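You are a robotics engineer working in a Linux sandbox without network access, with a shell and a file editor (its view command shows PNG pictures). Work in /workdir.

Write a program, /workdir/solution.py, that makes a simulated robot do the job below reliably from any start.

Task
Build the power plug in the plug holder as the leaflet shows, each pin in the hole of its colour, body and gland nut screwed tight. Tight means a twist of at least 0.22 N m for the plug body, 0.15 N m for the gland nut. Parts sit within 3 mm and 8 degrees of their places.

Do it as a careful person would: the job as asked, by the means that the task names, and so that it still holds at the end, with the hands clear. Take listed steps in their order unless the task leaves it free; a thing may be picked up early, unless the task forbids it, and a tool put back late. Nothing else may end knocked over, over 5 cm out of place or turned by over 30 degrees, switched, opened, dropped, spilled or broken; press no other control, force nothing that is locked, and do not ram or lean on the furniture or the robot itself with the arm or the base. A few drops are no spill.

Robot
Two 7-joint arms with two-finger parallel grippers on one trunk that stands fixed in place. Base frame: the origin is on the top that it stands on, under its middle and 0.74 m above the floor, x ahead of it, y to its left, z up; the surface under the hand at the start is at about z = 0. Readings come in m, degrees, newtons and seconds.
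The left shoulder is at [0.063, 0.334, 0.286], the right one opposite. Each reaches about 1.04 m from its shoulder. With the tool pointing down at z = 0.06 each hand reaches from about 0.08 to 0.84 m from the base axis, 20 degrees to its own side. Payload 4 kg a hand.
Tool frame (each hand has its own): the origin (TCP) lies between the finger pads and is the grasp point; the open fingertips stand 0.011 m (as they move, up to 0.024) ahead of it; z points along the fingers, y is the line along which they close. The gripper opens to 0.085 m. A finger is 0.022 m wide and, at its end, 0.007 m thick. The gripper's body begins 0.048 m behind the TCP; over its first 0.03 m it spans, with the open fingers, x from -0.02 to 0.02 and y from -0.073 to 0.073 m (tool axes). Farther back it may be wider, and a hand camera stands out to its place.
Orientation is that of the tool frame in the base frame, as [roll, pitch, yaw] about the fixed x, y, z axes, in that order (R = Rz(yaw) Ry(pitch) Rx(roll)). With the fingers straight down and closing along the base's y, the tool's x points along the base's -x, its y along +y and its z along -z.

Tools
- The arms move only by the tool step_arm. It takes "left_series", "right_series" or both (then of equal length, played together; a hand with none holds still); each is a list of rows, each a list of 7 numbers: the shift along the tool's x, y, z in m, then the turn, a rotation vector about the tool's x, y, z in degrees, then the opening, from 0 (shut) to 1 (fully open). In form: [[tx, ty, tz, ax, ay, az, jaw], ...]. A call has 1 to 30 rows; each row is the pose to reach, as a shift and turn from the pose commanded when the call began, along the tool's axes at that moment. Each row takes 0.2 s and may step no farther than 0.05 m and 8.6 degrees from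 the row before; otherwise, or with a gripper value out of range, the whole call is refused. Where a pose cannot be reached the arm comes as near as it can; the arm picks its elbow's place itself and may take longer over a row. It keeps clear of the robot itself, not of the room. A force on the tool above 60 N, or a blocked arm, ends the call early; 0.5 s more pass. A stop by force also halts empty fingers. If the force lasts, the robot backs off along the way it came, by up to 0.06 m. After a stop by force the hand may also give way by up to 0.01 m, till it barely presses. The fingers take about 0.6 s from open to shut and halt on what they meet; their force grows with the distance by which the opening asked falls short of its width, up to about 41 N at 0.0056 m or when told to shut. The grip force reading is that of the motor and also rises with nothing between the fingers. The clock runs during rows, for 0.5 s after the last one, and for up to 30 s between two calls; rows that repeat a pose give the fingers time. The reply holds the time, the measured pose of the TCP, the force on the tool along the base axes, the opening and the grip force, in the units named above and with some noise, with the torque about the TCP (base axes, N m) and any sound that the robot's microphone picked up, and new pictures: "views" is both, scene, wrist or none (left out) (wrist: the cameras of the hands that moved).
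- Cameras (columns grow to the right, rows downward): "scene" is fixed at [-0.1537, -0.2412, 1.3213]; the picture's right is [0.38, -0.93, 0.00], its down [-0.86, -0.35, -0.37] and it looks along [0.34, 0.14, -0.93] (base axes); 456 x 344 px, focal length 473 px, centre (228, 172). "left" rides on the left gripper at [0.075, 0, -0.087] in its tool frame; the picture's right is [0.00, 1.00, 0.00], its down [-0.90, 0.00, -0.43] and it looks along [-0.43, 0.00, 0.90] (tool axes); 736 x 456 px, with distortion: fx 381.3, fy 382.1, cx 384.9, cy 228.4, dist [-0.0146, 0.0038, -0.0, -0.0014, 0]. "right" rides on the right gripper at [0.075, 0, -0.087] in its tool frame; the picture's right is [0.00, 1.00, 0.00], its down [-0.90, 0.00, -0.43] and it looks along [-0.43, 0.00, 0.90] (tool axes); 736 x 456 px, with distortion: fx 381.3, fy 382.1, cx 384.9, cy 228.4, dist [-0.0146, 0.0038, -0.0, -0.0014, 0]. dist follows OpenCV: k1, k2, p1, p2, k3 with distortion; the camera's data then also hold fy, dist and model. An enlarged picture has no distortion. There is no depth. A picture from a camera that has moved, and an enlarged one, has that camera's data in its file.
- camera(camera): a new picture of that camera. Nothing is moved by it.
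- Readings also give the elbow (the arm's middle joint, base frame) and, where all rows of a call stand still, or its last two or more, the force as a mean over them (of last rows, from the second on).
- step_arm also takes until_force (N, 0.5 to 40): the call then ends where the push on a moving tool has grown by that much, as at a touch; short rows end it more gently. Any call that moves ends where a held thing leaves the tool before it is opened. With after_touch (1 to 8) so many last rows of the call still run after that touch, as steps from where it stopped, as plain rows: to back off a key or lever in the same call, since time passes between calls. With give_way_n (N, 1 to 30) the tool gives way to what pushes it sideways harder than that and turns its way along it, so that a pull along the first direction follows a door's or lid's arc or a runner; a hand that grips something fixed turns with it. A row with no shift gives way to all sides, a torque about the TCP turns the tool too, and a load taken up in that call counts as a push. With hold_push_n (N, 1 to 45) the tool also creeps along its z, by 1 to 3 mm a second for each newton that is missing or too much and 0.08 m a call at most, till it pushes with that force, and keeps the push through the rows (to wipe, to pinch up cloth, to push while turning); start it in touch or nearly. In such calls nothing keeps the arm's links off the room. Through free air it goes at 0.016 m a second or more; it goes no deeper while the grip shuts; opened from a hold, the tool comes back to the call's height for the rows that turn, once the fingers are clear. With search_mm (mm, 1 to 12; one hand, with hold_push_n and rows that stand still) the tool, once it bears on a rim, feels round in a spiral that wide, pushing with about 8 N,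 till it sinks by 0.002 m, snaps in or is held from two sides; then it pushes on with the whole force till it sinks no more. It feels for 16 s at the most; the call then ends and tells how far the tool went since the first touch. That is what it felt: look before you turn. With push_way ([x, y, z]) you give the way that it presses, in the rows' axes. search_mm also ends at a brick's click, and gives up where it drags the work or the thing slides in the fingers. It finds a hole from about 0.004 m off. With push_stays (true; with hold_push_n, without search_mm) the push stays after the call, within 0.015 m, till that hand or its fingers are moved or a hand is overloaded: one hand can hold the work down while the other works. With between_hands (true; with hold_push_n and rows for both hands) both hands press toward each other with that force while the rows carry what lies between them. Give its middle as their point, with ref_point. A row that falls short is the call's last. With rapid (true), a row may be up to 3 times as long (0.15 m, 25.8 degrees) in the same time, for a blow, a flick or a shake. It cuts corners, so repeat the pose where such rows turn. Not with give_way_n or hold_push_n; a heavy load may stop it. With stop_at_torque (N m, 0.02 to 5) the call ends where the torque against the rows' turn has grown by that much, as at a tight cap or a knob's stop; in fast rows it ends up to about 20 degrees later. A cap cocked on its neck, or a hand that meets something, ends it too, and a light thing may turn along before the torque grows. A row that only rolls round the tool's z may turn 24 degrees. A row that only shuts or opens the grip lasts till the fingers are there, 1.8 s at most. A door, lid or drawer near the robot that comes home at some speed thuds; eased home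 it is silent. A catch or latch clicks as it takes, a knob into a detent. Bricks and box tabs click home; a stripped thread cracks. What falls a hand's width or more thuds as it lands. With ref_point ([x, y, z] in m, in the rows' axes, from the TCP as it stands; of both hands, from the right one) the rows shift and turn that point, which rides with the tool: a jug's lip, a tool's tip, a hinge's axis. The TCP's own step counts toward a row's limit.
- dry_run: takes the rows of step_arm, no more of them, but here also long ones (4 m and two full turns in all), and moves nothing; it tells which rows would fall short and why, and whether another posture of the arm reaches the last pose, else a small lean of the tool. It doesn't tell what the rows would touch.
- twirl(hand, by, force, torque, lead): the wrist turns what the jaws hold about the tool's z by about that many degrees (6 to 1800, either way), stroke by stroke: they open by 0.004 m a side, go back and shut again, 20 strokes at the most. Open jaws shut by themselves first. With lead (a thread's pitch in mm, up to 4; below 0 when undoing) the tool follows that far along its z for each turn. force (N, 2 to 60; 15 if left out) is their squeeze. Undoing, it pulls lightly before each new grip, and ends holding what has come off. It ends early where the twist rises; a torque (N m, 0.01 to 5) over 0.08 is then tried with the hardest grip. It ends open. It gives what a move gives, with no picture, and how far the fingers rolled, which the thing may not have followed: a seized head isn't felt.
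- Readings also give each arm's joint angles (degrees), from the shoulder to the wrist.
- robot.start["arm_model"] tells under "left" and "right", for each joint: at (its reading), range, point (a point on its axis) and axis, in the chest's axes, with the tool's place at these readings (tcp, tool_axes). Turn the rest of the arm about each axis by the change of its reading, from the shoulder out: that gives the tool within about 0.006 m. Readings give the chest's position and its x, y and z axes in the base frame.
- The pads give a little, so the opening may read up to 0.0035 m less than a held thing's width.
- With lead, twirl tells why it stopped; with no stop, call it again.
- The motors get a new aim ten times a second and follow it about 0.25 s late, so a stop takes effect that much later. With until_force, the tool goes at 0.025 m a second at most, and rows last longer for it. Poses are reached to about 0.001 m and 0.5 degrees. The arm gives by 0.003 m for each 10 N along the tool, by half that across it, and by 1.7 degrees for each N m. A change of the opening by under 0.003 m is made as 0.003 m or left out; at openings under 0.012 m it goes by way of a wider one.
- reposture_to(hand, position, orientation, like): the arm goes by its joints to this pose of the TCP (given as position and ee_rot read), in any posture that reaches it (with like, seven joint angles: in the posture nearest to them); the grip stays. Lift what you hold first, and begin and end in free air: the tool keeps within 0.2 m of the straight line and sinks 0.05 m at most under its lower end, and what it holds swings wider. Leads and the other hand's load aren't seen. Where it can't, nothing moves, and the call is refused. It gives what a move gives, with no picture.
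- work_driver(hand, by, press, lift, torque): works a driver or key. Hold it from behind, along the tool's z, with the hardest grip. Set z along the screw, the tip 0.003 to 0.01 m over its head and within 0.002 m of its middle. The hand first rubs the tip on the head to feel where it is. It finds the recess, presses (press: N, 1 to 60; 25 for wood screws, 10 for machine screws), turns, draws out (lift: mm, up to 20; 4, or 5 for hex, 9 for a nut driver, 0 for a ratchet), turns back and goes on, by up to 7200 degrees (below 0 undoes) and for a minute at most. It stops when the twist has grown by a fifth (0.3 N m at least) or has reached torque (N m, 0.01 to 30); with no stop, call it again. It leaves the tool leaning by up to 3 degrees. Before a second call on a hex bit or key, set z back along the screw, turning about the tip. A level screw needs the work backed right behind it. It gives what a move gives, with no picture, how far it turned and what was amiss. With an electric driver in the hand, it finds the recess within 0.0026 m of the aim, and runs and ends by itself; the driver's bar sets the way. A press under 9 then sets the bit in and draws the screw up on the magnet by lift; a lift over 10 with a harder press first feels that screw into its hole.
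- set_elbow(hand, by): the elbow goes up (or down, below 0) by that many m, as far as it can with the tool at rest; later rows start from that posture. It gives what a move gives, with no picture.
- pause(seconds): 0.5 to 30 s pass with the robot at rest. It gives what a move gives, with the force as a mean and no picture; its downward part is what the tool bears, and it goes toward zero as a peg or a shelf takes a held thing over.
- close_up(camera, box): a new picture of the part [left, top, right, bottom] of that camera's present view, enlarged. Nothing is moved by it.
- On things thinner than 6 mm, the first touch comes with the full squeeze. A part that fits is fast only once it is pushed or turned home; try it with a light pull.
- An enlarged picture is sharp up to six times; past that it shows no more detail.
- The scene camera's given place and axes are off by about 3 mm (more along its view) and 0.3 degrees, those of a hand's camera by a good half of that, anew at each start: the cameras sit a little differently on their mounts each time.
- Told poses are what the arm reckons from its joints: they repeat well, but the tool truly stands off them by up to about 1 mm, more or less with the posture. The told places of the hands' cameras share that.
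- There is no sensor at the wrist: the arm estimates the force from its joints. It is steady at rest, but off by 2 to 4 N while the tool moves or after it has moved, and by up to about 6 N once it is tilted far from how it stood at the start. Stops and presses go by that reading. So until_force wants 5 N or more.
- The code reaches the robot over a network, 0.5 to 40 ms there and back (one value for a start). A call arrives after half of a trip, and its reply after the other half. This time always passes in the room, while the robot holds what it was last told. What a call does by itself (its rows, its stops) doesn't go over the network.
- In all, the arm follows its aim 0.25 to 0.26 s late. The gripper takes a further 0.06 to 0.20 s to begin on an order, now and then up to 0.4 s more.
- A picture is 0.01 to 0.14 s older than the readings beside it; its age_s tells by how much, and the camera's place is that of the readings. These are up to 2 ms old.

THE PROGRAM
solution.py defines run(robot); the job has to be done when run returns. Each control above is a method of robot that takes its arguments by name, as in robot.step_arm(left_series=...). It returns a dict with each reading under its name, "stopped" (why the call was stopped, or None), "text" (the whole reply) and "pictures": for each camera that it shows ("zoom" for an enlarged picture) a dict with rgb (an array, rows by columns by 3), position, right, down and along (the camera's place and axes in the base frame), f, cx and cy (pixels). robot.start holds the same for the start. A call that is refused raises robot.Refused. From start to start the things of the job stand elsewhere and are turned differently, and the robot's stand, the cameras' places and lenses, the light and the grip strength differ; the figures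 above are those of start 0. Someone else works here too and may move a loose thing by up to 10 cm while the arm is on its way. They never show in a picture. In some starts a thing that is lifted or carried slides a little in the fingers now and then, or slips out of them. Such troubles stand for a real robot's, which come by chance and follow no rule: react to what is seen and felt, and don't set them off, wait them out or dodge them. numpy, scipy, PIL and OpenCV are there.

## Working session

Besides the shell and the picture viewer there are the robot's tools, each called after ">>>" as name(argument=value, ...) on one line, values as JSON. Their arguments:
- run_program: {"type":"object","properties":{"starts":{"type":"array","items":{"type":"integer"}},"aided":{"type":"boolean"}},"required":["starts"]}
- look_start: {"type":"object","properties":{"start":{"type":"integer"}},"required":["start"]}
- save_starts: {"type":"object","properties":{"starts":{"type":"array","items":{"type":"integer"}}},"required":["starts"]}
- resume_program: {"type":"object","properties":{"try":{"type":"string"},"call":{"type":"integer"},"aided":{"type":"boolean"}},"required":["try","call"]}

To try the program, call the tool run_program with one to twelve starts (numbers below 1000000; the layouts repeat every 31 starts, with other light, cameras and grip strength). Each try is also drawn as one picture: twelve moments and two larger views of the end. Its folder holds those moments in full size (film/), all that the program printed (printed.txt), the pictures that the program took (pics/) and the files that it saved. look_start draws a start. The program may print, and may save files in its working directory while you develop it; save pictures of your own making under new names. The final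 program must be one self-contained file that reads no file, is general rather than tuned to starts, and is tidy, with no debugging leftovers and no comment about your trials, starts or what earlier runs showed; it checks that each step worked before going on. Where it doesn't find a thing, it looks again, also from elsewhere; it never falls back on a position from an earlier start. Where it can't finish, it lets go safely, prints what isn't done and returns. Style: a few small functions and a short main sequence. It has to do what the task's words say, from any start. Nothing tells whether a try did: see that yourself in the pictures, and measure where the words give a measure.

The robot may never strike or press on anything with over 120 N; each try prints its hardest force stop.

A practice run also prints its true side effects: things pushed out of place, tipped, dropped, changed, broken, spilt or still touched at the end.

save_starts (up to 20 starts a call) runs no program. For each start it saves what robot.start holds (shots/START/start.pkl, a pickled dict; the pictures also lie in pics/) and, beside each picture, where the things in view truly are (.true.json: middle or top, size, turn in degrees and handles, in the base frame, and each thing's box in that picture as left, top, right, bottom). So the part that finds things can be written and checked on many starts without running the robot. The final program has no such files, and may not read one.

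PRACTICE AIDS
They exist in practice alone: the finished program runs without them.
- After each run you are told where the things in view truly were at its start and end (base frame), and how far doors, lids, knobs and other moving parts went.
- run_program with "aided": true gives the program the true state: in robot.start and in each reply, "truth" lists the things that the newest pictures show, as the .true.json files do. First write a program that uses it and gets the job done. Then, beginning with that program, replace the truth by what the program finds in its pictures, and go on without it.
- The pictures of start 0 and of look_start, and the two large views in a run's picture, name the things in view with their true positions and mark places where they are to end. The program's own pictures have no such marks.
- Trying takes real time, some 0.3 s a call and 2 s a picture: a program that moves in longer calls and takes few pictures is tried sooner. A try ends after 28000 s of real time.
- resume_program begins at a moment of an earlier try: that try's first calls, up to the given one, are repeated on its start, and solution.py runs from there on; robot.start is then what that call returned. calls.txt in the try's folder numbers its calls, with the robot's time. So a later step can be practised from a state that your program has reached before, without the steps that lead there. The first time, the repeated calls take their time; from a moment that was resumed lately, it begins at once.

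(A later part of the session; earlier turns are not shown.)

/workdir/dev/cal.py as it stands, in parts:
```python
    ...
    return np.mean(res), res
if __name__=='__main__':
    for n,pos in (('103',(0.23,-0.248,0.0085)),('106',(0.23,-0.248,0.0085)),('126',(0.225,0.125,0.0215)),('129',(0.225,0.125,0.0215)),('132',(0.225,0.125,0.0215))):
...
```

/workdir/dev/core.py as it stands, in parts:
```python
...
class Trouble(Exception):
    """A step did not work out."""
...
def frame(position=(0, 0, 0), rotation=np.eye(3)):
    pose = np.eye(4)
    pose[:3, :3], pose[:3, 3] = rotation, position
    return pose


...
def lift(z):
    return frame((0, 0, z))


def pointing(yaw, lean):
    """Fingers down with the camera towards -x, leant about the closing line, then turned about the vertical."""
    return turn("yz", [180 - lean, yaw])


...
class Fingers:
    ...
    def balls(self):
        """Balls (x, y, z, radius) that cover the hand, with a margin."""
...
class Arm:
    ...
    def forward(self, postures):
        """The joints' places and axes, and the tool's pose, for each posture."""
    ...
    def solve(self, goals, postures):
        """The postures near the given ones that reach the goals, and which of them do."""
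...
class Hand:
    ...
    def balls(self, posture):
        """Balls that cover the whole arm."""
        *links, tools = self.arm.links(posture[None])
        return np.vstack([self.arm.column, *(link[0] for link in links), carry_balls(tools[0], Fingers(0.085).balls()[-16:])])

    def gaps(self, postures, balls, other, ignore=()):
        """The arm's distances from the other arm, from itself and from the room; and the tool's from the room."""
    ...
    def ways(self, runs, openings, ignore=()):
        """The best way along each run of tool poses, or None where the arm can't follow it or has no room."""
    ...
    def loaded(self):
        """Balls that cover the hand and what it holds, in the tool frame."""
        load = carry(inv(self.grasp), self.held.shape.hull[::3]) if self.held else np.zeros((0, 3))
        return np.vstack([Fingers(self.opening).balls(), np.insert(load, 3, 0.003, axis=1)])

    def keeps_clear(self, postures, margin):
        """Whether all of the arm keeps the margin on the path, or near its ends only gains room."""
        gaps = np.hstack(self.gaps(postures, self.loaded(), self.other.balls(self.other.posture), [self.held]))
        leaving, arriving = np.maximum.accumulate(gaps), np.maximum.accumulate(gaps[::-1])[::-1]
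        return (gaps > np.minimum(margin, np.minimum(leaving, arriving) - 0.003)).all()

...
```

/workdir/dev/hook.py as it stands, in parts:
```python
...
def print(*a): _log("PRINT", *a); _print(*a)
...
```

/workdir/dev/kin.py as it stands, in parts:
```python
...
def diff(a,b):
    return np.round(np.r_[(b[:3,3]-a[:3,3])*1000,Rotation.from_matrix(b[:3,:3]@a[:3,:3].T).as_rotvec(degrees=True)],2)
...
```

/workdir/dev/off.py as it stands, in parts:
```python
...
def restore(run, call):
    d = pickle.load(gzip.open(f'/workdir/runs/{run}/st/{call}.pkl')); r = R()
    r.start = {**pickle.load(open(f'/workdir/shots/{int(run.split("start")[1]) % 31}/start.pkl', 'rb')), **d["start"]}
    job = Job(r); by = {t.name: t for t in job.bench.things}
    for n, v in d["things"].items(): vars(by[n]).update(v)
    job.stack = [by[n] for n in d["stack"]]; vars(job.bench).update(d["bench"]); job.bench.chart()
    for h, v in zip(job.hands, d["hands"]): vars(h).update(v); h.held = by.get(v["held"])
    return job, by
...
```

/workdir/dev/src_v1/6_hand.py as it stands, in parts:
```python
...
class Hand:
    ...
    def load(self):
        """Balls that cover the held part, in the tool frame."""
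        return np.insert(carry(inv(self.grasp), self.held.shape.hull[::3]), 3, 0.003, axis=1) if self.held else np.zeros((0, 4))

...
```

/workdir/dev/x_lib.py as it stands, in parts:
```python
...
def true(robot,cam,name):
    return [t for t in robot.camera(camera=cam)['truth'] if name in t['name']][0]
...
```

```bash
cd /workdir && sed -n 272,292p src/7_job.py; echo ------; cat dev/hook.py dev/drop.py dev/exp.py; echo ------; cat dev/off.py dev/ed.py dev/s.py; cat dev/t9.py; nproc
```

```text
                runs.append([lift(max(0, part.clear - part.lowest(grasp))) @ seated, above, frame(aside / 2) @ above, frame(aside) @ above])
        ways = hand.ways(runs, [part.width, Fingers.OPEN], [*self.stack, part])
        return [cheapest(ways[start:start + len(spins)]) for start in range(0, len(ways), len(spins))]

    def settings(self, hand, part, grasp):
        """The best way to set the part down where both hands have room for it: upright if the grasp allows it."""
        spots = self.bench.GRID[::4, ::4][self.bench.room(self.bench.GRID[::4, ::4], [part]) > 0.06]
        far = sum(np.abs(np.linalg.norm(spots - each.arm.base, axis=1) - 0.42) for each in (hand, *self.hands))
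        for pose in [np.eye(4)] * (not part.is_pin) + [laid(part.shape), laid(part.shape) @ turn("z", 180)]:
            tool = pose @ turn("z", -yaw_of(grasp)) @ grasp
            later = [pointing(0, np.copysign(45, -pose[0, 2] * np.cos(np.radians(yaw_of(tool)))))] * int(tilt(pose) > 45)
            runs = [[frame(spot) @ turn("z", yaw) @ tool for tool in (*(frame(tool[:3, 3]) @ turn("z", yaw_of(tool)) @ each for each in later), lift(0.002) @ tool, lift(0.03) @ tool)]
                    for spot in spots[np.argsort(far)[:6]] for yaw in range(0, 360, 30)]
            way = abs(lean_of(tool)) < 65 and cheapest(hand.ways(runs, [part.width, part.loose], [part]))
            if way:
                way.cost += 6 * (tilt(pose) > 45)
                return way
        return None

    def pickings(self, hand, part, lean):
        """The ways to take the part with that lean, the best first."""
------


# ======== development hooks
import time as _time, traceback as _tb, pickle as _pk
np.set_printoptions(suppress=True, linewidth=220, precision=2)
_LOG = open("log.txt", "w"); _S = dict(t=0, n=0, calls=0, tag="", truth={}, depth=0)
def _log(*a): _LOG.write(f"{_S['t']:6.1f} #{_S['calls']:<3} " + " ".join(str(x) for x in a) + "\n"); _LOG.flush()
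def _six(p): return np.r_[p[:3, 3] * 1000, rotvec(p)].round(1)
_print = print
def print(*a): _log("PRINT", *a); _print(*a)
class _Spy:
    def __init__(s, r): s.r = r; s.start = r.start; s.Refused = r.Refused; _S["o"] = r.start
    def __getattr__(s, name):
        def f(**k):
            try: o = getattr(s.r, name)(**k)
            except s.r.Refused as e:
                h = k.get("hand")
                if name == "reposture_to": _log("REFUSED", h, "from", _S["o"][h + "_joint angles"], _S["o"][h + "_position"], "to", np.round(k["like"]).tolist(), np.round(k["position"], 3).tolist(), "other", np.round(_S["o"][{"left": "right", "right": "left"}[h] + "_joint angles"]).tolist())
                raise
            if "left_position" in o: _S["o"] = o
            _S["calls"] += 1; _S["t"] = o.get("time", _S["t"])
            tr = o.get("truth") or []
            for t in (tr["things"] if isinstance(tr, dict) else tr): _S["truth"][t["name"]] = t
            h = k.get("hand") or ("left" if "left_series" in k else "right")
            if o.get("stopped") or name == "twirl": _log("  ", name, "STOP", (o["stopped"] or "").replace("the force on the tool changed by as much as was asked", "until_force").split("; the commanded")[0][:110], np.array(o[h + "_ft_force"]), "z", o[h + "_position"][2], [l for l in o["text"].split("\n") if "rolled" in l or "strokes" in l])
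            for l in o.get("text", "").split("\n"):
                if l.startswith("sound"): _log("  ", l)
            return o
        return f
def _true(name):
    key = name.replace(" pin", " contact pin")
    t = [t for n, t in _S["truth"].items() if n.endswith(key)]
    return f"true {np.array(t[0]['centre']) * 1000} yaw {wrap(t[0]['yaw'] - 90):.0f} tilt {t[0]['tilt']}" if t else ""
_fit = fit
def fit(view, pieces, pivot, spread, hiding=()):
    score, motion = _fit(view, pieces, pivot, spread, hiding)
    _S.setdefault("fits", []).append((score, view, [(s, motion @ p) for s, p in pieces], hiding, _six(inv(pivot) @ motion @ pivot)))
    return score, motion
def _draw(name):
    fits = _S.pop("fits", []); out = []
    for view in {id(f[1]): f[1] for f in fits}.values():
        mine = [f for f in fits if f[1] is view]; f = max(mine, key=lambda f: f[0])
        im = view.rgb[:, :, ::-1].copy()
        for u in view.pixels(visible_edges(view, f[2], f[3]).mean(1)): cv2.circle(im, tuple(np.int32(u * 8)), 6, (255, 255, 0), -1, cv2.LINE_AA, 3)
        _S["n"] += 1; cv2.imwrite(f"o{_S['n']:03d}_{name.replace(' ', '_')}.jpg", im[::-1, ::-1], [1, 85])
        out.append(f"o{_S['n']} {[round(float(m[0]), 2) for m in mine]} {f[4]}")
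    return " | ".join(out)
def _wrap(cls, name, tell):
    old = getattr(cls, name)
    def new(self, *a, **k):
        t0 = _time.process_time()
        try: r = old(self, *a, **k)
        except Trouble as e:
            _log(name, "TROUBLE", e, _draw(name)); raise
        _log(name, *tell(self, r, *a), f"[{_time.process_time() - t0:.1f}s]"); return r
    setattr(cls, name, new)
def _way(w): return f"{w.hand.side} lean {lean_of(w.poses[0]):.0f} yaw {np.degrees(np.arctan2(w.poses[0][1,1], w.poses[0][0,1])) - 90:.0f} cost {w.cost:.2f} at {w.poses[0][:3,3]*1000}"
_wrap(Job, "search", lambda j, r, things, *a: [len(r), *(f"{t.name} {(t.centre*1000).round()} tilt {tilt(t.pose):.0f};" if t.pose is not None else t.name + " NONE" for t in things), _true(things[0].name), _draw("glance")[:0], [(h.mount[:3,3]*1000-[75,0,-87.3]).round(1).tolist() for h in j.hands]])
_wrap(Job, "read_rack", lambda j, r: [_draw("rack"), [(p.name[:5], round(p.pose[1, 3] * 1000)) for p in j.parts if p.is_pin]])
_wrap(Job, "plan", lambda j, w, p: [p.name, w and _way(w)])
_wrap(Job, "sight", lambda j, r, h, p, *a: [p.name, r, _draw("sight_" + p.name), (p.centre * 1000).round(1), f"yaw {heading(p.pose):.1f} tilt {tilt(p.pose):.0f}", _true(p.name)])
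_wrap(Job, "sight_held", lambda j, r, h, p: [p.name, _draw("held_" + p.name), _way(h.way), h.opening])
_wrap(Job, "sight_stack", lambda j, r, *a: [_draw("stack")])
def _absent(j, p, r):
    if not r or p is j.parts[-1] or (p.thread and not p.tight): return ""
    n = j.parts[j.parts.index(p) + 1]; f = _S["fits"][-1]; keep = list(_S["fits"])
    sc = measure(f[1], n.shape, [n.place], [1, 1, 3, 1, 1, 0.01], list(f[3]) + [(p.shape, p.pose)])[0]; _S["fits"] = keep
    def tint(q, pose, hid):
        px = f[1].pixels(visible_edges(f[1], [(q.shape, pose)], hid)[:, 0]); m = cv2.dilate(f[1].masks[q.colour], np.ones((9, 9)))
        return sample(m, px).mean() if len(px) else -1
    return f"tint {tint(p, p.pose, f[3]):.2f} absent {n.name[:5]} {sc:.2f} tint {tint(n, n.place, list(f[3]) + [(p.shape, p.pose)]):.2f}"
_wrap(Job, "check", lambda j, r, p, *a: [p.name, r, _absent(j, p, r), _draw("check_" + p.name), _six(inv(p.place) @ p.pose), _true(p.name)])
_wrap(Job, "press_home", lambda j, r, p: [r, _draw("press")[:0], _say(next(h for h in j.hands if not h.parked), "ring") if _S["truth"] else ""])
_wrap(Job, "shove", lambda j, r, p: [p.name, "to", (p.last_seen * 1000).round(), _way(next(h for h in j.hands if not h.parked).way)])
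for _n in ("insert", "set_down", "unhook", "screw"): _wrap(Job, _n, lambda j, r, *a, _n=_n: [_draw(_n)])
_let_go = Hand.let_go
def _lg(h, o): _log("   let_go", h.held.name, "part at", _six(inv(h.held.place) @ h.pose @ inv(h.grasp)), np.array(h.reading("ft_force"))); _let_go(h, o)
Hand.let_go = _lg
_travel = Hand.travel
def _tv(h, way):
    t0, c0 = _S["t"], _S.get("follows", 0)
    try: _travel(h, way)
    finally: _log("   travel", h.side, "JOINTS" if _S.get("follows", 0) > c0 else "glide", h.held.name if h.held else "", f"{_S['t'] - t0:.1f}s", np.degrees(h.posture).round(), "off", np.degrees(h.posture - way.posture).round()[[0, 2, 4, 6]])
Hand.travel = _tv
_route = Hand.route
def _rt(h, goal):
    if goal is not h.PARKED: _S["follows"] = _S.get("follows", 0) + 1
    return _route(h, goal)
Hand.route = _rt
_move = Hand.move
def _mv(h, *g, **k):
    r = _move(h, *g, **k)
    if not r and not h.reply["stopped"]: _log("SHORT", _six(inv(g[-1]) @ h.pose), h.reply["text"][:200].replace("\n", " "))
    return r
Hand.move = _mv
_feel = Hand.feel_in
def _fl(h):
    p = h.pose; _feel(h); _log("   FEEL", (h.pose - p)[:3, 3] * 1000, [l for l in h.reply["text"].split("\n") if not l.startswith(("left_", "right_", "time", "chest"))][:3])
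Hand.feel_in = _fl
_run = run
def run(robot):
    try: _run(_Spy(robot))
    except Exception: _log(_tb.format_exc()); raise
    _log("END", _time.process_time())
import os as _os
def _dump(job):
    _os.makedirs("st", exist_ok=True)
    keep = lambda o, names: {n: getattr(o, n) for n in names if hasattr(o, n)}
    _pk.dump(dict(things={t.name: keep(t, ("pose", "last_seen", "fell", "upset", "verified", "on_plug", "tight")) for t in job.bench.things}, stack=[t.name for t in job.stack],
                  bench=keep(job.bench, ("floor", "seen", "mat")),
                  hands=[{**keep(h, ("aim", "jaw", "mount", "mount_score", "parked", "grasp")), "held": h.held and h.held.name} for h in job.hands],
                  start={k: v for k, v in job.hands[0].robot.start.items() if k in ("arm_model", "chest position")},
                  pictures={s: {**p, "rgb": np.zeros(p["rgb"].shape[:2], bool)[:, :, None]} for s, p in job.hands[0].robot.start["pictures"].items()}),
             _gz.open(f"st/{_S['calls']}.pkl", "wb"))
import gzip as _gz
def _before(name):
    old = getattr(Job, name)
    def new(self, *a, **k):
        _dump(self); _log("STATE", name, *[x.name for x in a if hasattr(x, "name")]); return old(self, *a, **k)
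    setattr(Job, name, new)
for _n in ("build_in", "unhook", "find_again", "shove"): _before(_n)
def _restore(robot, path):
    d = _pk.load(_gz.open("/workdir/runs/" + path)); spy = _Spy(robot); spy.start = {**robot.start, **d["start"], "pictures": d["pictures"]}
    job = Job(spy); by = {t.name: t for t in job.bench.things}
    for n, v in d["things"].items(): vars(by[n]).update(v)
    job.stack = [by[n] for n in d["stack"]]; vars(job.bench).update(d["bench"]); job.bench.chart()
    for h, v in zip(job.hands, d["hands"]): vars(h).update(v); h.held = by.get(v["held"])
    return job, by
def _say(hand, *names):
    hand.robot.camera(camera=hand.side)
    return " | ".join(n + " " + _true(n)[5:] for n in names)

# ======== practice only: let go of a part in mid-carry, to exercise the recovery
_D = dict(plan=None, carried=0)
_step0 = Hand.step
def _step(h, poses, **o):
    if _D["plan"] is None:
        rng = np.random.default_rng(int(abs(sum(h.robot.start["right_joint angles"])) * 1000) + int(h.robot.start["pictures"]["scene"]["rgb"].sum()) + SEED)
        _D["plan"] = {t.name: rng.uniform(0.04, 0.26) for t in h.bench.things if rng.random() < (P_PIN if "pin" in t.name else P_OTHER)}
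    if not h.held: _D["carried"] = 0
    elif not o and h.held.name in _D["plan"]:
        run_ = _D["carried"] + np.cumsum(np.linalg.norm(np.diff(np.array([h.aim, *poses])[:, :3, 3], axis=0), axis=1)); _D["carried"] = run_[-1]
        k = int(np.searchsorted(run_, _D["plan"][h.held.name]))
        if k < len(poses):
            del _D["plan"][h.held.name]; poses = poses[:k + 2]; part = h.held
            rows = [[*c[:3, 3], *rotvec(c), min(1, (part.width + 0.012) / 0.085) if i >= k - 1 else 0] for i, c in enumerate(inv(h.aim) @ poses)]
            h.aim = poses[-1]; _log("DROP", part.name, (poses[k][:3, 3] * 1000).round())
            h.robot.step_arm(views="none", **{f"{h.side}_series": rows}); h.robot.pause(seconds=2)
            return h.call("pause", seconds=0.5)
    return _step0(h, poses, **o)
Hand.step = _step
_bi = Job.build_in
def _bi2(j, part):
    try: _bi(j, part)
    except Trouble:
        _log("LOST", part.name, _true(part.name))
        if not part.is_pin: raise
        for h in j.hands:
            if h.held: j.set_down(h, part)
Job.build_in = _bi2
def print(*a): _log("PRINT", *a)
SEED, P_PIN, P_OTHER = 2, 0.8, 0.45
------
import sys, gzip, pickle; sys.path.insert(0, '/workdir/dev')
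from full import *
np.set_printoptions(suppress=True, linewidth=200, precision=2)
class R:
    class Refused(Exception): pass
def restore(run, call):
    d = pickle.load(gzip.open(f'/workdir/runs/{run}/st/{call}.pkl')); r = R()
    r.start = {**pickle.load(open(f'/workdir/shots/{int(run.split("start")[1]) % 31}/start.pkl', 'rb')), **d["start"]}
    job = Job(r); by = {t.name: t for t in job.bench.things}
    for n, v in d["things"].items(): vars(by[n]).update(v)
    job.stack = [by[n] for n in d["stack"]]; vars(job.bench).update(d["bench"]); job.bench.chart()
    for h, v in zip(job.hands, d["hands"]): vars(h).update(v); h.held = by.get(v["held"])
    return job, by
def say(w): return w and f"{w.hand.side} lean {lean_of(w.poses[0]):.0f} yaw {yaw_of(w.poses[0]):.0f} cost {w.cost:.2f} at {w.poses[0][:3,3]*1000}"
import json, glob, os
def pics(run, a, b):
    out = []
    for f in sorted(glob.glob(f'/workdir/runs/{run}/pics/*t.png'), key=lambda f: int(os.path.basename(f).split('_')[0])):
        if a <= int(os.path.basename(f).split('_')[0]) <= b:
            j = json.load(open(f[:-3] + 'json')); j['rgb'] = cv2.imread(f)[:, :, ::-1]
            out.append(View(j, frame(j['position'], Rotation.from_matrix(np.array([j['right'], j['down'], j['along']]).T).as_matrix())))
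    return out
def sub(path, old, new):
    path = '/workdir/' + path
    s = open(path).read(); assert s.count(old) == 1, (path, old, s.count(old)); open(path, 'w').write(s.replace(old, new))
def between(path, start, end, new):
    path = '/workdir/' + path
    s = open(path).read(); assert s.count(start) == 1, (path, start, s.count(start)); a = s.index(start); b = s.index(end, a + len(start)); open(path, 'w').write(s[:a] + new + s[b:])
J, H, F, R, V, S, G = (f'src/{n}.py' for n in ('7_job', '6_hand', '5_finding', '4_room', '3_vision', '2_shapes', '1_geometry'))
import sys,glob,re
for d in sorted(sum((glob.glob(f'runs/{a}*') for a in sys.argv[1:]),[])):
    L=open(d+'/log.txt').read().split('\n'); print('==',d, next((l.split()[0] for l in L if ' END' in l),'NO END'))
    last=None
    for l in L:
        if re.search(r'PRINT|DROP|LOST| shove |set_down|press_home False|REFUSED|SHORT|FEEL|JOINTS \w|Traceback|Error|check (?!ring).* False|sight .* False|sound',l) or ('STOP' in l and 'until_force' not in l and 'twirl' not in l):
            key=l[12:]
            if key!=last: print(l[:200])
            last=key
from off import *
def put(h, q, jaw=0.085):
    h.reply = {**h.reply, f"{h.side}_joint angles": list(q), f"{h.side}_opening": jaw}
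job, by = restore("050_start27", 593); L, Rr = job.hands
put(L, np.degrees(Hand.PARKED)); put(Rr, [131.6, -6.8, 20.6, 91.5, 27.4, 94.7, -89.0])
def show(h, goal):
    P = np.linspace(h.posture, goal, 11); a, t = h.gaps(P, h.loaded(), h.other.balls(h.other.posture), [h.held])
    print(np.c_[a[:, :2], a[:, 2:].min(1), a[:, 2:].argmin(1) / 1000, t.min(1), t.argmin(1) / 1000, h.arm.forward(P)[2][:, :3, 3]] * 1000)
show(Rr, Hand.PARKED)
try: print(np.degrees(Rr.route(Hand.PARKED)))
except Trouble as e: print(e)
job, by = restore("050_start6", 184); L, Rr = job.hands; by["brown pin"].pose = None
put(Rr, np.degrees(Hand.PARKED)); put(L, [138, 64, -31, 129, 59, 77, 156], 0.011)
show(L, np.radians(np.array([138, 64, -31, 129, 59, 77, 156]) - [51, -37, 47, 139, 0,0,0]))
print(np.degrees(L.arm.low), np.degrees(L.arm.high))
2
```

```bash
cd /workdir && grep -h -A2 "REFUSED" runs/04[4-9]*/log.txt runs/05*/log.txt | cut -c1-330 | awk '!s[substr($0,13)]++' | head -50; cd dev && python3 t9.py 2>&1 | tail -40
```

```text
 755.5 #428 REFUSED left from [-30.6, 37.7, -0.3, 104.8, 4.9, 85.0, 3.6] [0.2389, 0.4636, 0.1607] to [-23.0, 38.0, -27.0, 95.0, -12.0, 96.0, 147.0] [0.322, 0.252, 0.241] other [48.0, -27.0, -43.0, 49.0, 72.0, 110.0, -31.0]
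 755.5 #428    travel left JOINTS body 1.4s [-31.  38.  -0. 105.   5.  85.   4.] off [  -9.   26.   14. -146.]
 755.5 #428 PRINT Trying again: reposture_to was refused: it found no way there; nothing moved.
 755.5 #428 REFUSED left from [-30.6, 37.7, -0.3, 104.8, 4.9, 85.0, 3.6] [0.2389, 0.4636, 0.1607] to [-38.0, 41.0, -30.0, 107.0, -11.0, 80.0, 147.0] [0.298, 0.284, 0.181] other [48.0, -27.0, -43.0, 49.0, 72.0, 110.0, -31.0]
 755.5 #428    travel left JOINTS body 0.0s [-31.  38.  -0. 105.   5.  85.   4.] off [   7.   30.   16. -143.]
--
 368.6 #239 REFUSED right from [73.9, 39.6, -4.7, 14.6, -0.2, 72.9, 19.9] [0.2402, 0.4174, 0.6083] to [74.0, 0.0, -4.0, 16.0, -2.0, 72.0, 20.0] [0.136, 0.057, 1.02] other [48.0, -27.0, -43.0, 50.0, 72.0, 110.0, -32.0]
 368.6 #239    travel right JOINTS retainer 3.8s [74. 40. -5. 15. -0. 73. 20.] off [-10.  -5. -18.  92.]
1552.2 #796 REFUSED left from [-43.6, 14.0, -19.5, 112.3, 18.3, 59.9, 105.6] [0.3254, 0.5357, 0.21] to [-83.0, 23.0, -44.0, 136.0, -12.0, 64.0, 150.0] [0.176, 0.309, 0.188] other [47.0, -27.0, -43.0, 49.0, 72.0, 110.0, -31.0]
1552.2 #796    travel left JOINTS  29.7s [-44.  14. -20. 112.  18.  60. 106.] off [ 33.  19.  25. -42.]
1552.2 #796 shove TROUBLE reposture_to was refused: it found no way there; nothing moved 
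1921.5 #958 REFUSED left from [-24.1, 10.6, 5.0, 113.2, 14.2, 62.3, 25.0] [0.2999, 0.5392, 0.2247] to [-46.0, 16.0, 3.0, 138.0, -20.0, 69.0, -11.0] [0.175, 0.31, 0.188] other [48.0, -27.0, -43.0, 49.0, 72.0, 110.0, -31.0]
1921.5 #958    travel left JOINTS  28.6s [-24.  11.   5. 113.  14.  62.  25.] off [23.  3. 38. 30.]
2530.3 #1228 REFUSED left from [-34.7, 13.5, -13.9, 110.7, 19.4, 62.2, 109.1] [0.3371, 0.5295, 0.2216] to [-65.0, 22.0, -33.0, 133.0, -10.0, 68.0, 157.0] [0.167, 0.315, 0.188] other [48.0, -27.0, -43.0, 49.0, 72.0, 110.0, -32.0]
2530.3 #1228    travel left JOINTS  30.0s [-35.  14. -14. 111.  19.  62. 109.] off [ 26.  15.  26. -47.]
2530.3 #1228 shove TROUBLE reposture_to was refused: it found no way there; nothing moved 
2840.2 #1364 REFUSED right from [81.4, 69.7, 8.7, 23.1, -8.2, 87.3, -78.0] [0.1831, 0.3688, 0.1064] to [80.0, 72.0, 9.0, 7.0, -9.0, 101.0, -79.0] [0.183, 0.369, 0.167] other [48.0, -27.0, -43.0, 49.0, 73.0, 110.0, -31.0]
2840.2 #1364    travel left glide  0.0s [ 48. -27. -43.  49.  73. 110. -31.] off [ 133.  -51.   93. -118.]
2840.2 #1364 PRINT No look at [0.18, 0.37]: reposture_to was refused: it found no way there; nothing moved.
1115.6 #598 REFUSED right from [131.6, -6.8, 20.6, 91.5, 27.4, 94.7, -89.0] [0.1006, -0.0265, 0.45] to [106.0, -32.0, -4.0, 102.0, 73.0, 84.0, -142.0] [0.278, -0.112, 0.685] other [47.0, -27.0, -43.0, 48.0, 72.0, 110.0, -31.0]
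1115.6 #598    travel left glide  5.7s [ 47. -27. -43.  48.  72. 110. -31.] off [-22. -43.  87.  13.]
[[ 253.99  172.29   14.16   13.     68.11   35.    100.19  -26.41  450.08]
 [ 278.    187.96  -16.44   13.     99.5    35.    131.59  -22.4   495.51]
 [ 304.32  200.1   -29.58   13.    131.26   35.    161.82  -27.95  543.81]
 [ 307.4   203.3   -14.9    13.    126.22   33.    188.89  -43.31  593.83]
 [ 322.86  200.31    2.64   13.    119.71   35.    210.71  -68.07  644.18]
 [ 338.48  197.32   22.16   13.    116.7    35.    225.32 -101.1   693.41]
 [ 359.55  194.34   43.21   13.    121.3    35.    231.1  -140.61  740.05]
 [ 388.29  191.37   65.22   13.    123.76   33.    226.98 -184.22  782.73]
 [ 421.05  188.4    87.58   13.    124.42   33.    212.55 -229.25  820.29]
 [ 454.55  185.15  107.42   13.    126.16   33.    188.19 -272.84  851.82]
 [ 485.24  181.24  120.1    13.    129.13   33.    155.02 -312.28  876.74]]
no clear route for the right arm
[[ 349.31   81.04   68.97    5.     20.8     1.      3.41  119.18   43.09]
 [ 333.34  122.71   35.79   18.    -39.05   18.    -75.68  115.55  -14.13]
 [ 290.78  205.74   14.54   18.    -80.19   18.   -155.68   94.32  -53.41]
 [ 248.4   237.65   -8.95    5.   -103.62   18.   -227.9    51.8   -76.09]
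 [ 207.38  239.18  -34.32    5.   -112.56   18.   -282.64  -12.55  -85.27]
 [ 169.37  239.18  -56.6     5.   -111.78   18.   -310.43  -95.33  -85.5 ]
 [ 136.6   239.18  -63.2     5.   -108.01    1.   -303.7  -189.06  -82.12]
 [  82.93  239.18  -45.84    5.   -106.7     1.   -258.27 -282.72  -80.55]
 [   6.35  239.18  -24.5     4.   -111.94    1.   -174.71 -363.07  -85.44]
 [ -87.77  239.18   -3.26   18.   -126.87    1.    -58.92 -416.6   -99.96]
 [ -52.03  239.18  -30.17   18.   -152.55    1.     77.97 -431.72 -125.22]]
[-171. -122. -171.    4. -171.   25. -167.] [171. 122. 171. 143. 171. 114. 167.]
```

```bash
cd /workdir/dev && cat > t10.py <<'EOF'
from off import *
import re, time, heapq, functools
from scipy.spatial.distance import cdist
def put(h, q, jaw=0.085):
    h.reply = {**h.reply, f"{h.side}_joint angles": list(q), f"{h.side}_opening": jaw}
def between(a, b, step=0.04): return np.linspace(a, b, 2 + int(np.abs(b - a).max() / step))
N = [0]
def astar(self, goal, n=100, greed=1.5, limit=300, sd=(0.1, 0.7)):
    ends = np.array([self.posture, goal])
    tools = self.arm.forward(ends)[2]
    raised = [self.arm.solve(lift(height) @ tools, ends)[0] for height in (0.06, 0.14, 0.25)]
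    scatter = np.linspace(*sd, n)[:, None] * np.random.default_rng(0).normal(size=(n, 7)) * [1, .7, 1, 1, 1, 1, 1]
    vias = np.vstack([*raised, *(np.clip(middle + scatter, self.arm.low, self.arm.high) for middle in np.linspace(*ends, 3))])
    room = np.hstack(self.gaps(vias, self.loaded(), self.other.balls(self.other.posture), [self.held])).min(1)
    for margin in (0.025, 0.008, 0):
        nodes = np.vstack([ends, vias[room > margin + 0.01]])
        lengths = 0.3 + cdist(*2 * [nodes * [3, 3, 2, 2, 1, 1, 0.5]])
        queue, reached = [(0, 0, [0, 0])], set()
        for _ in range(limit):
            while queue and queue[0][2][-1] in reached: heapq.heappop(queue)
            if not queue: break
            _, length, chain = heapq.heappop(queue); N[0] += 1
            if self.keeps_clear(between(*nodes[chain[-2:]]), margin):
                if chain[-1] == 1: self.mg = margin; return nodes[chain[1:]]
                reached.add(chain[-1])
                for node, leg in enumerate(lengths[chain[-1]]):
                    heapq.heappush(queue, (length + leg + greed * (lengths[node, 1] - 0.3 * (node == 1)), length + leg, chain + [node]))
    raise Trouble("none")
def bent(self, goal, n=150):
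    ends = np.array([self.posture, goal])
    tools = self.arm.forward(ends)[2]
    raised = [self.arm.solve(lift(height) @ tools, ends)[0] for height in (0.06, 0.14, 0.25)]
    upright = ends * [1, 0, 1, 1, 1, 1, 1]
    scatter = np.linspace(0.1, 0.6, n)[:, None, None] * np.random.default_rng(0).normal(size=(n, 1, 7))
    routes = [[], *raised, upright[:1], upright, *np.clip(np.linspace(*raised[1], 4) + scatter * np.array([0.3, 1, 1, 0.3])[:, None], self.arm.low, self.arm.high)]
    for margin, vias in itertools.product((0.025, 0.008, 0), routes):
        corners = [ends[0], *vias, goal]; N[0] += 1
        if self.keeps_clear(np.vstack([between(a, b) for a, b in itertools.pairwise(corners)]), margin):
            self.mg = margin; return corners
    raise Trouble("none")
if __name__ == "__main__":
  rng = np.random.default_rng(1); res = {}
  for run in ("050_start27", "050_start6", "050_start25", "050_start22"):
    calls = sorted(int(os.path.basename(f)[:-4]) for f in glob.glob(f"/workdir/runs/{run}/st/*.pkl"))
    job, by = restore(run, calls[1])
    for h in job.hands:
        put(h.other, np.degrees(Hand.PARKED)); h.held = None; put(h, np.degrees(Hand.PARKED))
        spots = job.bench.GRID[job.bench.mat]
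        runs = [[frame(spots[rng.integers(len(spots))] + [0, 0, rng.choice([0.08, 0.12, 0.2, 0.4])]) @ pointing(rng.uniform(0, 360), rng.uniform(-50, 50))] for _ in range(60)]
        qs = [w.posture for w in h.ways(runs, [0.085]) if w][:8]
        cases = [(q, Hand.PARKED) for q in qs[:4]] + list(zip(qs[:4], qs[4:]))
        if run == "050_start27" and h.side == "right": cases += [(np.radians([131.6, -6.8, 20.6, 91.5, 27.4, 94.7, -89.0]), Hand.PARKED)]
        for a, b in cases:
            put(h, np.degrees(a)); out = []
            for name, f in (("old", Hand.route), ("astar", astar), ("bent", bent)):
                t = time.time(); N[0] = 0; h.mg = -1
                try: r = f(h, b); out.append(f"{name} legs {len(r) - 1} len {np.abs(np.diff(r, axis=0))[:, :6].max(1).sum():.1f} m {h.mg} n {N[0]} {time.time() - t:.1f}s")
                except Trouble: out.append(f"{name} FAIL {time.time() - t:.1f}s")
            if not all("legs 1" in o for o in out): print(run[4:], h.side, " | ".join(out), flush=True)
EOF
timeout 560 python3 t10.py
```

```text
start27 left old legs 4 len 3.1 m -1 n 0 0.2s | astar legs 2 len 2.1 m 0.025 n 9 0.1s | bent legs 3 len 2.4 m 0 n 314 5.9s
start27 left old legs 4 len 3.5 m -1 n 0 0.2s | astar legs 2 len 2.9 m 0.025 n 8 0.1s | bent legs 1 len 2.6 m 0 n 313 6.0s
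start27 left old legs 4 len 2.9 m -1 n 0 0.2s | astar legs 4 len 2.2 m 0.025 n 175 1.2s | bent legs 3 len 2.5 m 0.008 n 158 3.0s
start27 left old legs 4 len 1.4 m -1 n 0 1.1s | astar legs 2 len 0.8 m 0.025 n 52 0.3s | bent legs 5 len 1.4 m 0.025 n 34 0.3s
start27 left old FAIL 3.1s | astar legs 3 len 3.1 m 0.008 n 394 3.6s | bent legs 5 len 4.0 m 0 n 387 6.7s
start27 right old legs 4 len 2.6 m -1 n 0 0.2s | astar legs 2 len 1.5 m 0.025 n 21 0.2s | bent legs 3 len 2.0 m 0.008 n 158 3.3s
start27 right old legs 3 len 2.5 m -1 n 0 0.0s | astar legs 2 len 2.6 m 0.025 n 9 0.1s | bent legs 3 len 2.5 m 0.025 n 2 0.0s
start27 right old FAIL 3.0s | astar legs 3 len 1.6 m 0.025 n 65 0.4s | bent FAIL 10.0s
start27 right old FAIL 3.1s | astar legs 3 len 1.6 m 0.025 n 66 0.4s | bent FAIL 10.7s
start6 left old legs 2 len 4.3 m -1 n 0 2.2s | astar legs 3 len 4.4 m 0.025 n 202 2.0s | bent legs 2 len 4.3 m 0 n 317 6.1s
start6 left old legs 4 len 3.6 m -1 n 0 1.9s | astar legs 3 len 3.7 m 0.025 n 126 1.2s | bent FAIL 8.6s
start6 left old legs 4 len 3.7 m -1 n 0 1.3s | astar legs 3 len 4.0 m 0.025 n 89 0.9s | bent FAIL 9.3s
start6 left old legs 4 len 3.1 m -1 n 0 0.2s | astar legs 2 len 1.8 m 0.025 n 10 0.1s | bent legs 1 len 1.6 m 0.008 n 157 3.0s
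start6 left old legs 2 len 3.2 m -1 n 0 0.1s | astar legs 2 len 2.5 m 0.025 n 13 0.2s | bent legs 2 len 3.2 m 0.025 n 5 0.1s
start6 left old legs 4 len 3.3 m -1 n 0 0.3s | astar legs 2 len 3.0 m 0.025 n 59 0.7s | bent legs 5 len 3.9 m 0.025 n 74 1.2s
start6 right old legs 3 len 2.3 m -1 n 0 0.1s | astar legs 2 len 1.6 m 0.025 n 8 0.1s | bent legs 3 len 2.3 m 0.025 n 2 0.0s
start6 right old legs 4 len 2.7 m -1 n 0 0.2s | astar legs 2 len 1.3 m 0.025 n 13 0.2s | bent legs 3 len 2.0 m 0.008 n 158 3.5s
start6 right old legs 3 len 2.7 m -1 n 0 0.0s | astar legs 2 len 1.8 m 0.025 n 4 0.1s | bent legs 3 len 2.7 m 0.025 n 2 0.0s
start6 right old legs 4 len 4.1 m -1 n 0 1.1s | astar legs 3 len 3.5 m 0.025 n 73 0.8s | bent FAIL 8.4s
start6 right old FAIL 3.0s | astar FAIL 11.5s | bent FAIL 7.9s
start6 right old FAIL 2.4s | astar FAIL 6.8s | bent FAIL 6.4s
start6 right old legs 4 len 4.8 m -1 n 0 0.4s | astar legs 2 len 4.3 m 0.025 n 57 0.8s | bent legs 5 len 6.0 m 0.025 n 21 0.5s
start25 left old legs 4 len 2.6 m -1 n 0 0.3s | astar legs 2 len 1.4 m 0.025 n 45 0.3s | bent legs 3 len 2.2 m 0 n 314 6.8s
start25 left old legs 4 len 2.8 m -1 n 0 0.3s | astar legs 2 len 2.6 m 0.025 n 66 0.6s | bent FAIL 10.9s
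start25 left old legs 4 len 3.0 m -1 n 0 0.4s | astar legs 2 len 1.4 m 0.025 n 20 0.2s | bent legs 3 len 2.1 m 0 n 314 8.0s
start25 left old legs 4 len 2.8 m -1 n 0 0.3s | astar legs 3 len 2.1 m 0.025 n 103 1.0s | bent FAIL 10.4s
start25 left old legs 4 len 2.0 m -1 n 0 0.1s | astar legs 3 len 1.9 m 0.025 n 33 0.4s | bent legs 5 len 1.9 m 0.025 n 21 0.3s
start25 left old legs 4 len 2.7 m -1 n 0 0.6s | astar legs 4 len 2.4 m 0.008 n 484 5.3s | bent legs 5 len 2.7 m 0.008 n 165 2.9s
start25 right old legs 3 len 1.9 m -1 n 0 0.1s | astar legs 2 len 1.2 m 0.025 n 7 0.1s | bent legs 3 len 1.9 m 0.025 n 2 0.0s
start25 right old legs 3 len 2.3 m -1 n 0 0.0s | astar legs 2 len 2.3 m 0.025 n 7 0.1s | bent legs 3 len 2.3 m 0.025 n 2 0.0s
start25 right old legs 3 len 2.2 m -1 n 0 0.0s | astar legs 2 len 1.3 m 0.025 n 4 0.1s | bent legs 3 len 2.2 m 0.025 n 2 0.0s
start25 right old legs 3 len 2.1 m -1 n 0 0.0s | astar legs 3 len 1.3 m 0.025 n 123 0.8s | bent legs 3 len 2.1 m 0.025 n 2 0.0s
start25 right old legs 3 len 2.4 m -1 n 0 0.0s | astar legs 2 len 1.5 m 0.025 n 10 0.1s | bent legs 3 len 2.4 m 0.025 n 3 0.0s
start22 left old legs 1 len 1.7 m -1 n 0 1.2s | astar legs 2 len 1.9 m 0.025 n 7 0.1s | bent legs 1 len 1.7 m 0.008 n 157 3.5s
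start22 left old legs 3 len 2.0 m -1 n 0 0.0s | astar legs 2 len 1.2 m 0.025 n 7 0.1s | bent legs 3 len 2.0 m 0.025 n 2 0.0s
start22 left old legs 4 len 2.8 m -1 n 0 0.5s | astar legs 3 len 2.0 m 0.025 n 32 0.3s | bent FAIL 10.7s
start22 right old legs 3 len 2.0 m -1 n 0 0.1s | astar legs 2 len 1.9 m 0.025 n 13 0.2s | bent legs 3 len 2.0 m 0.025 n 2 0.0s
start22 right old legs 4 len 3.3 m -1 n 0 0.2s | astar legs 2 len 3.3 m 0.025 n 12 0.2s | bent legs 3 len 3.3 m 0.008 n 158 3.3s
start22 right old legs 4 len 3.1 m -1 n 0 0.2s | astar legs 3 len 1.9 m 0.025 n 226 1.2s | bent FAIL 9.5s
start22 right old legs 4 len 2.2 m -1 n 0 1.2s | astar legs 2 len 2.1 m 0.025 n 10 0.2s | bent legs 5 len 2.2 m 0.025 n 38 0.7s
start22 right old legs 3 len 1.3 m -1 n 0 0.0s | astar legs 2 len 1.0 m 0.025 n 20 0.2s | bent legs 3 len 1.3 m 0.025 n 2 0.0s
```

View /workdir/shots/25/pics/000_scene.png

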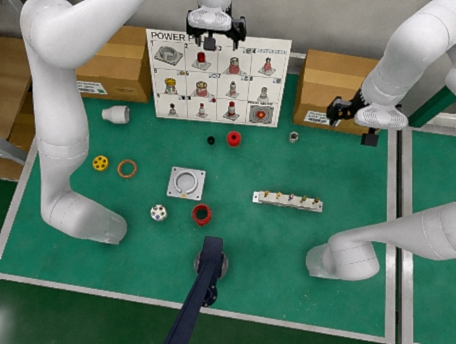

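```bash
cd /workdir && ls shots/25 shots/25/pics; ls runs/050_start25 | head -20; ls runs/050_start25/film; python3 -c "
import json
for t in (lambda d: d['things'] if isinstance(d, dict) else d)(json.load(open('shots/25/pics/000_scene.true.json'))): print({k: t[k] for k in t if k in ('name','centre','size','yaw','tilt')})"
```

```text
shots/25:
pics
start.pkl

shots/25/pics:
000_left.json
000_left.png
000_left.true.json
000_right.json
000_right.png
000_right.true.json
000_scene.json
000_scene.png
000_scene.true.json
calls.txt
film
film.png
log.txt
o001_glance.jpg
o002_glance.jpg
o003_glance.jpg
o004_glance.jpg
o005_glance.jpg
o006_glance.jpg
o007_glance.jpg
o008_rack.jpg
o009_sight_shell.jpg
o010_sight_shell.jpg
o011_sight_shell.jpg
o012_held_shell.jpg
o013_stack.jpg
o014_insert.jpg
o015_stack.jpg
o016_check_shell.jpg
00_0s.png
01_46s.png
02_104s.png
03_167s.png
04_239s.png
05_346s.png
06_482s.png
07_684s.png
08_895s.png
09_1103s.png
10_1294s.png
11_1495s.png
{'name': 'plug shell', 'centre': [0.141, 0.053, 0.032], 'size': [0.059, 0.062, 0.064], 'yaw': -92.0, 'tilt': 0}
{'name': 'contact carrier', 'centre': [0.129, 0.19, 0.015], 'size': [0.045, 0.047, 0.03], 'yaw': -9.0, 'tilt': 0}
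{'name': 'pin retainer', 'centre': [0.265, 0.422, 0.006], 'size': [0.048, 0.048, 0.012], 'yaw': -109.0, 'tilt': 0}
{'name': 'sealing ring', 'centre': [0.26, 0.33, 0.004], 'size': [0.059, 0.059, 0.008], 'yaw': 98.0, 'tilt': 0}
{'name': 'clamping cage', 'centre': [0.454, -0.206, 0.012], 'size': [0.028, 0.028, 0.024], 'yaw': -56.0, 'tilt': 0}
{'name': 'cable grommet', 'centre': [0.398, 0.069, 0.013], 'size': [0.027, 0.027, 0.025], 'yaw': -162.0, 'tilt': 0}
{'name': 'plug body', 'centre': [0.437, 0.408, 0.03], 'size': [0.059, 0.059, 0.079], 'yaw': 87.0, 'tilt': 90}
{'name': 'gland nut', 'centre': [0.415, -0.006, 0.017], 'size': [0.045, 0.045, 0.033], 'yaw': 91.0, 'tilt': 0}
{'name': 'leaflet', 'centre': [0.57, 0.07, 0.133], 'size': [0.42, 0.193, 0.265], 'yaw': -87.0, 'tilt': 0}
{'name': 'parts carton', 'centre': [0.605, -0.34, 0.075], 'size': [0.28, 0.2, 0.15], 'yaw': -92.0, 'tilt': 0}
```

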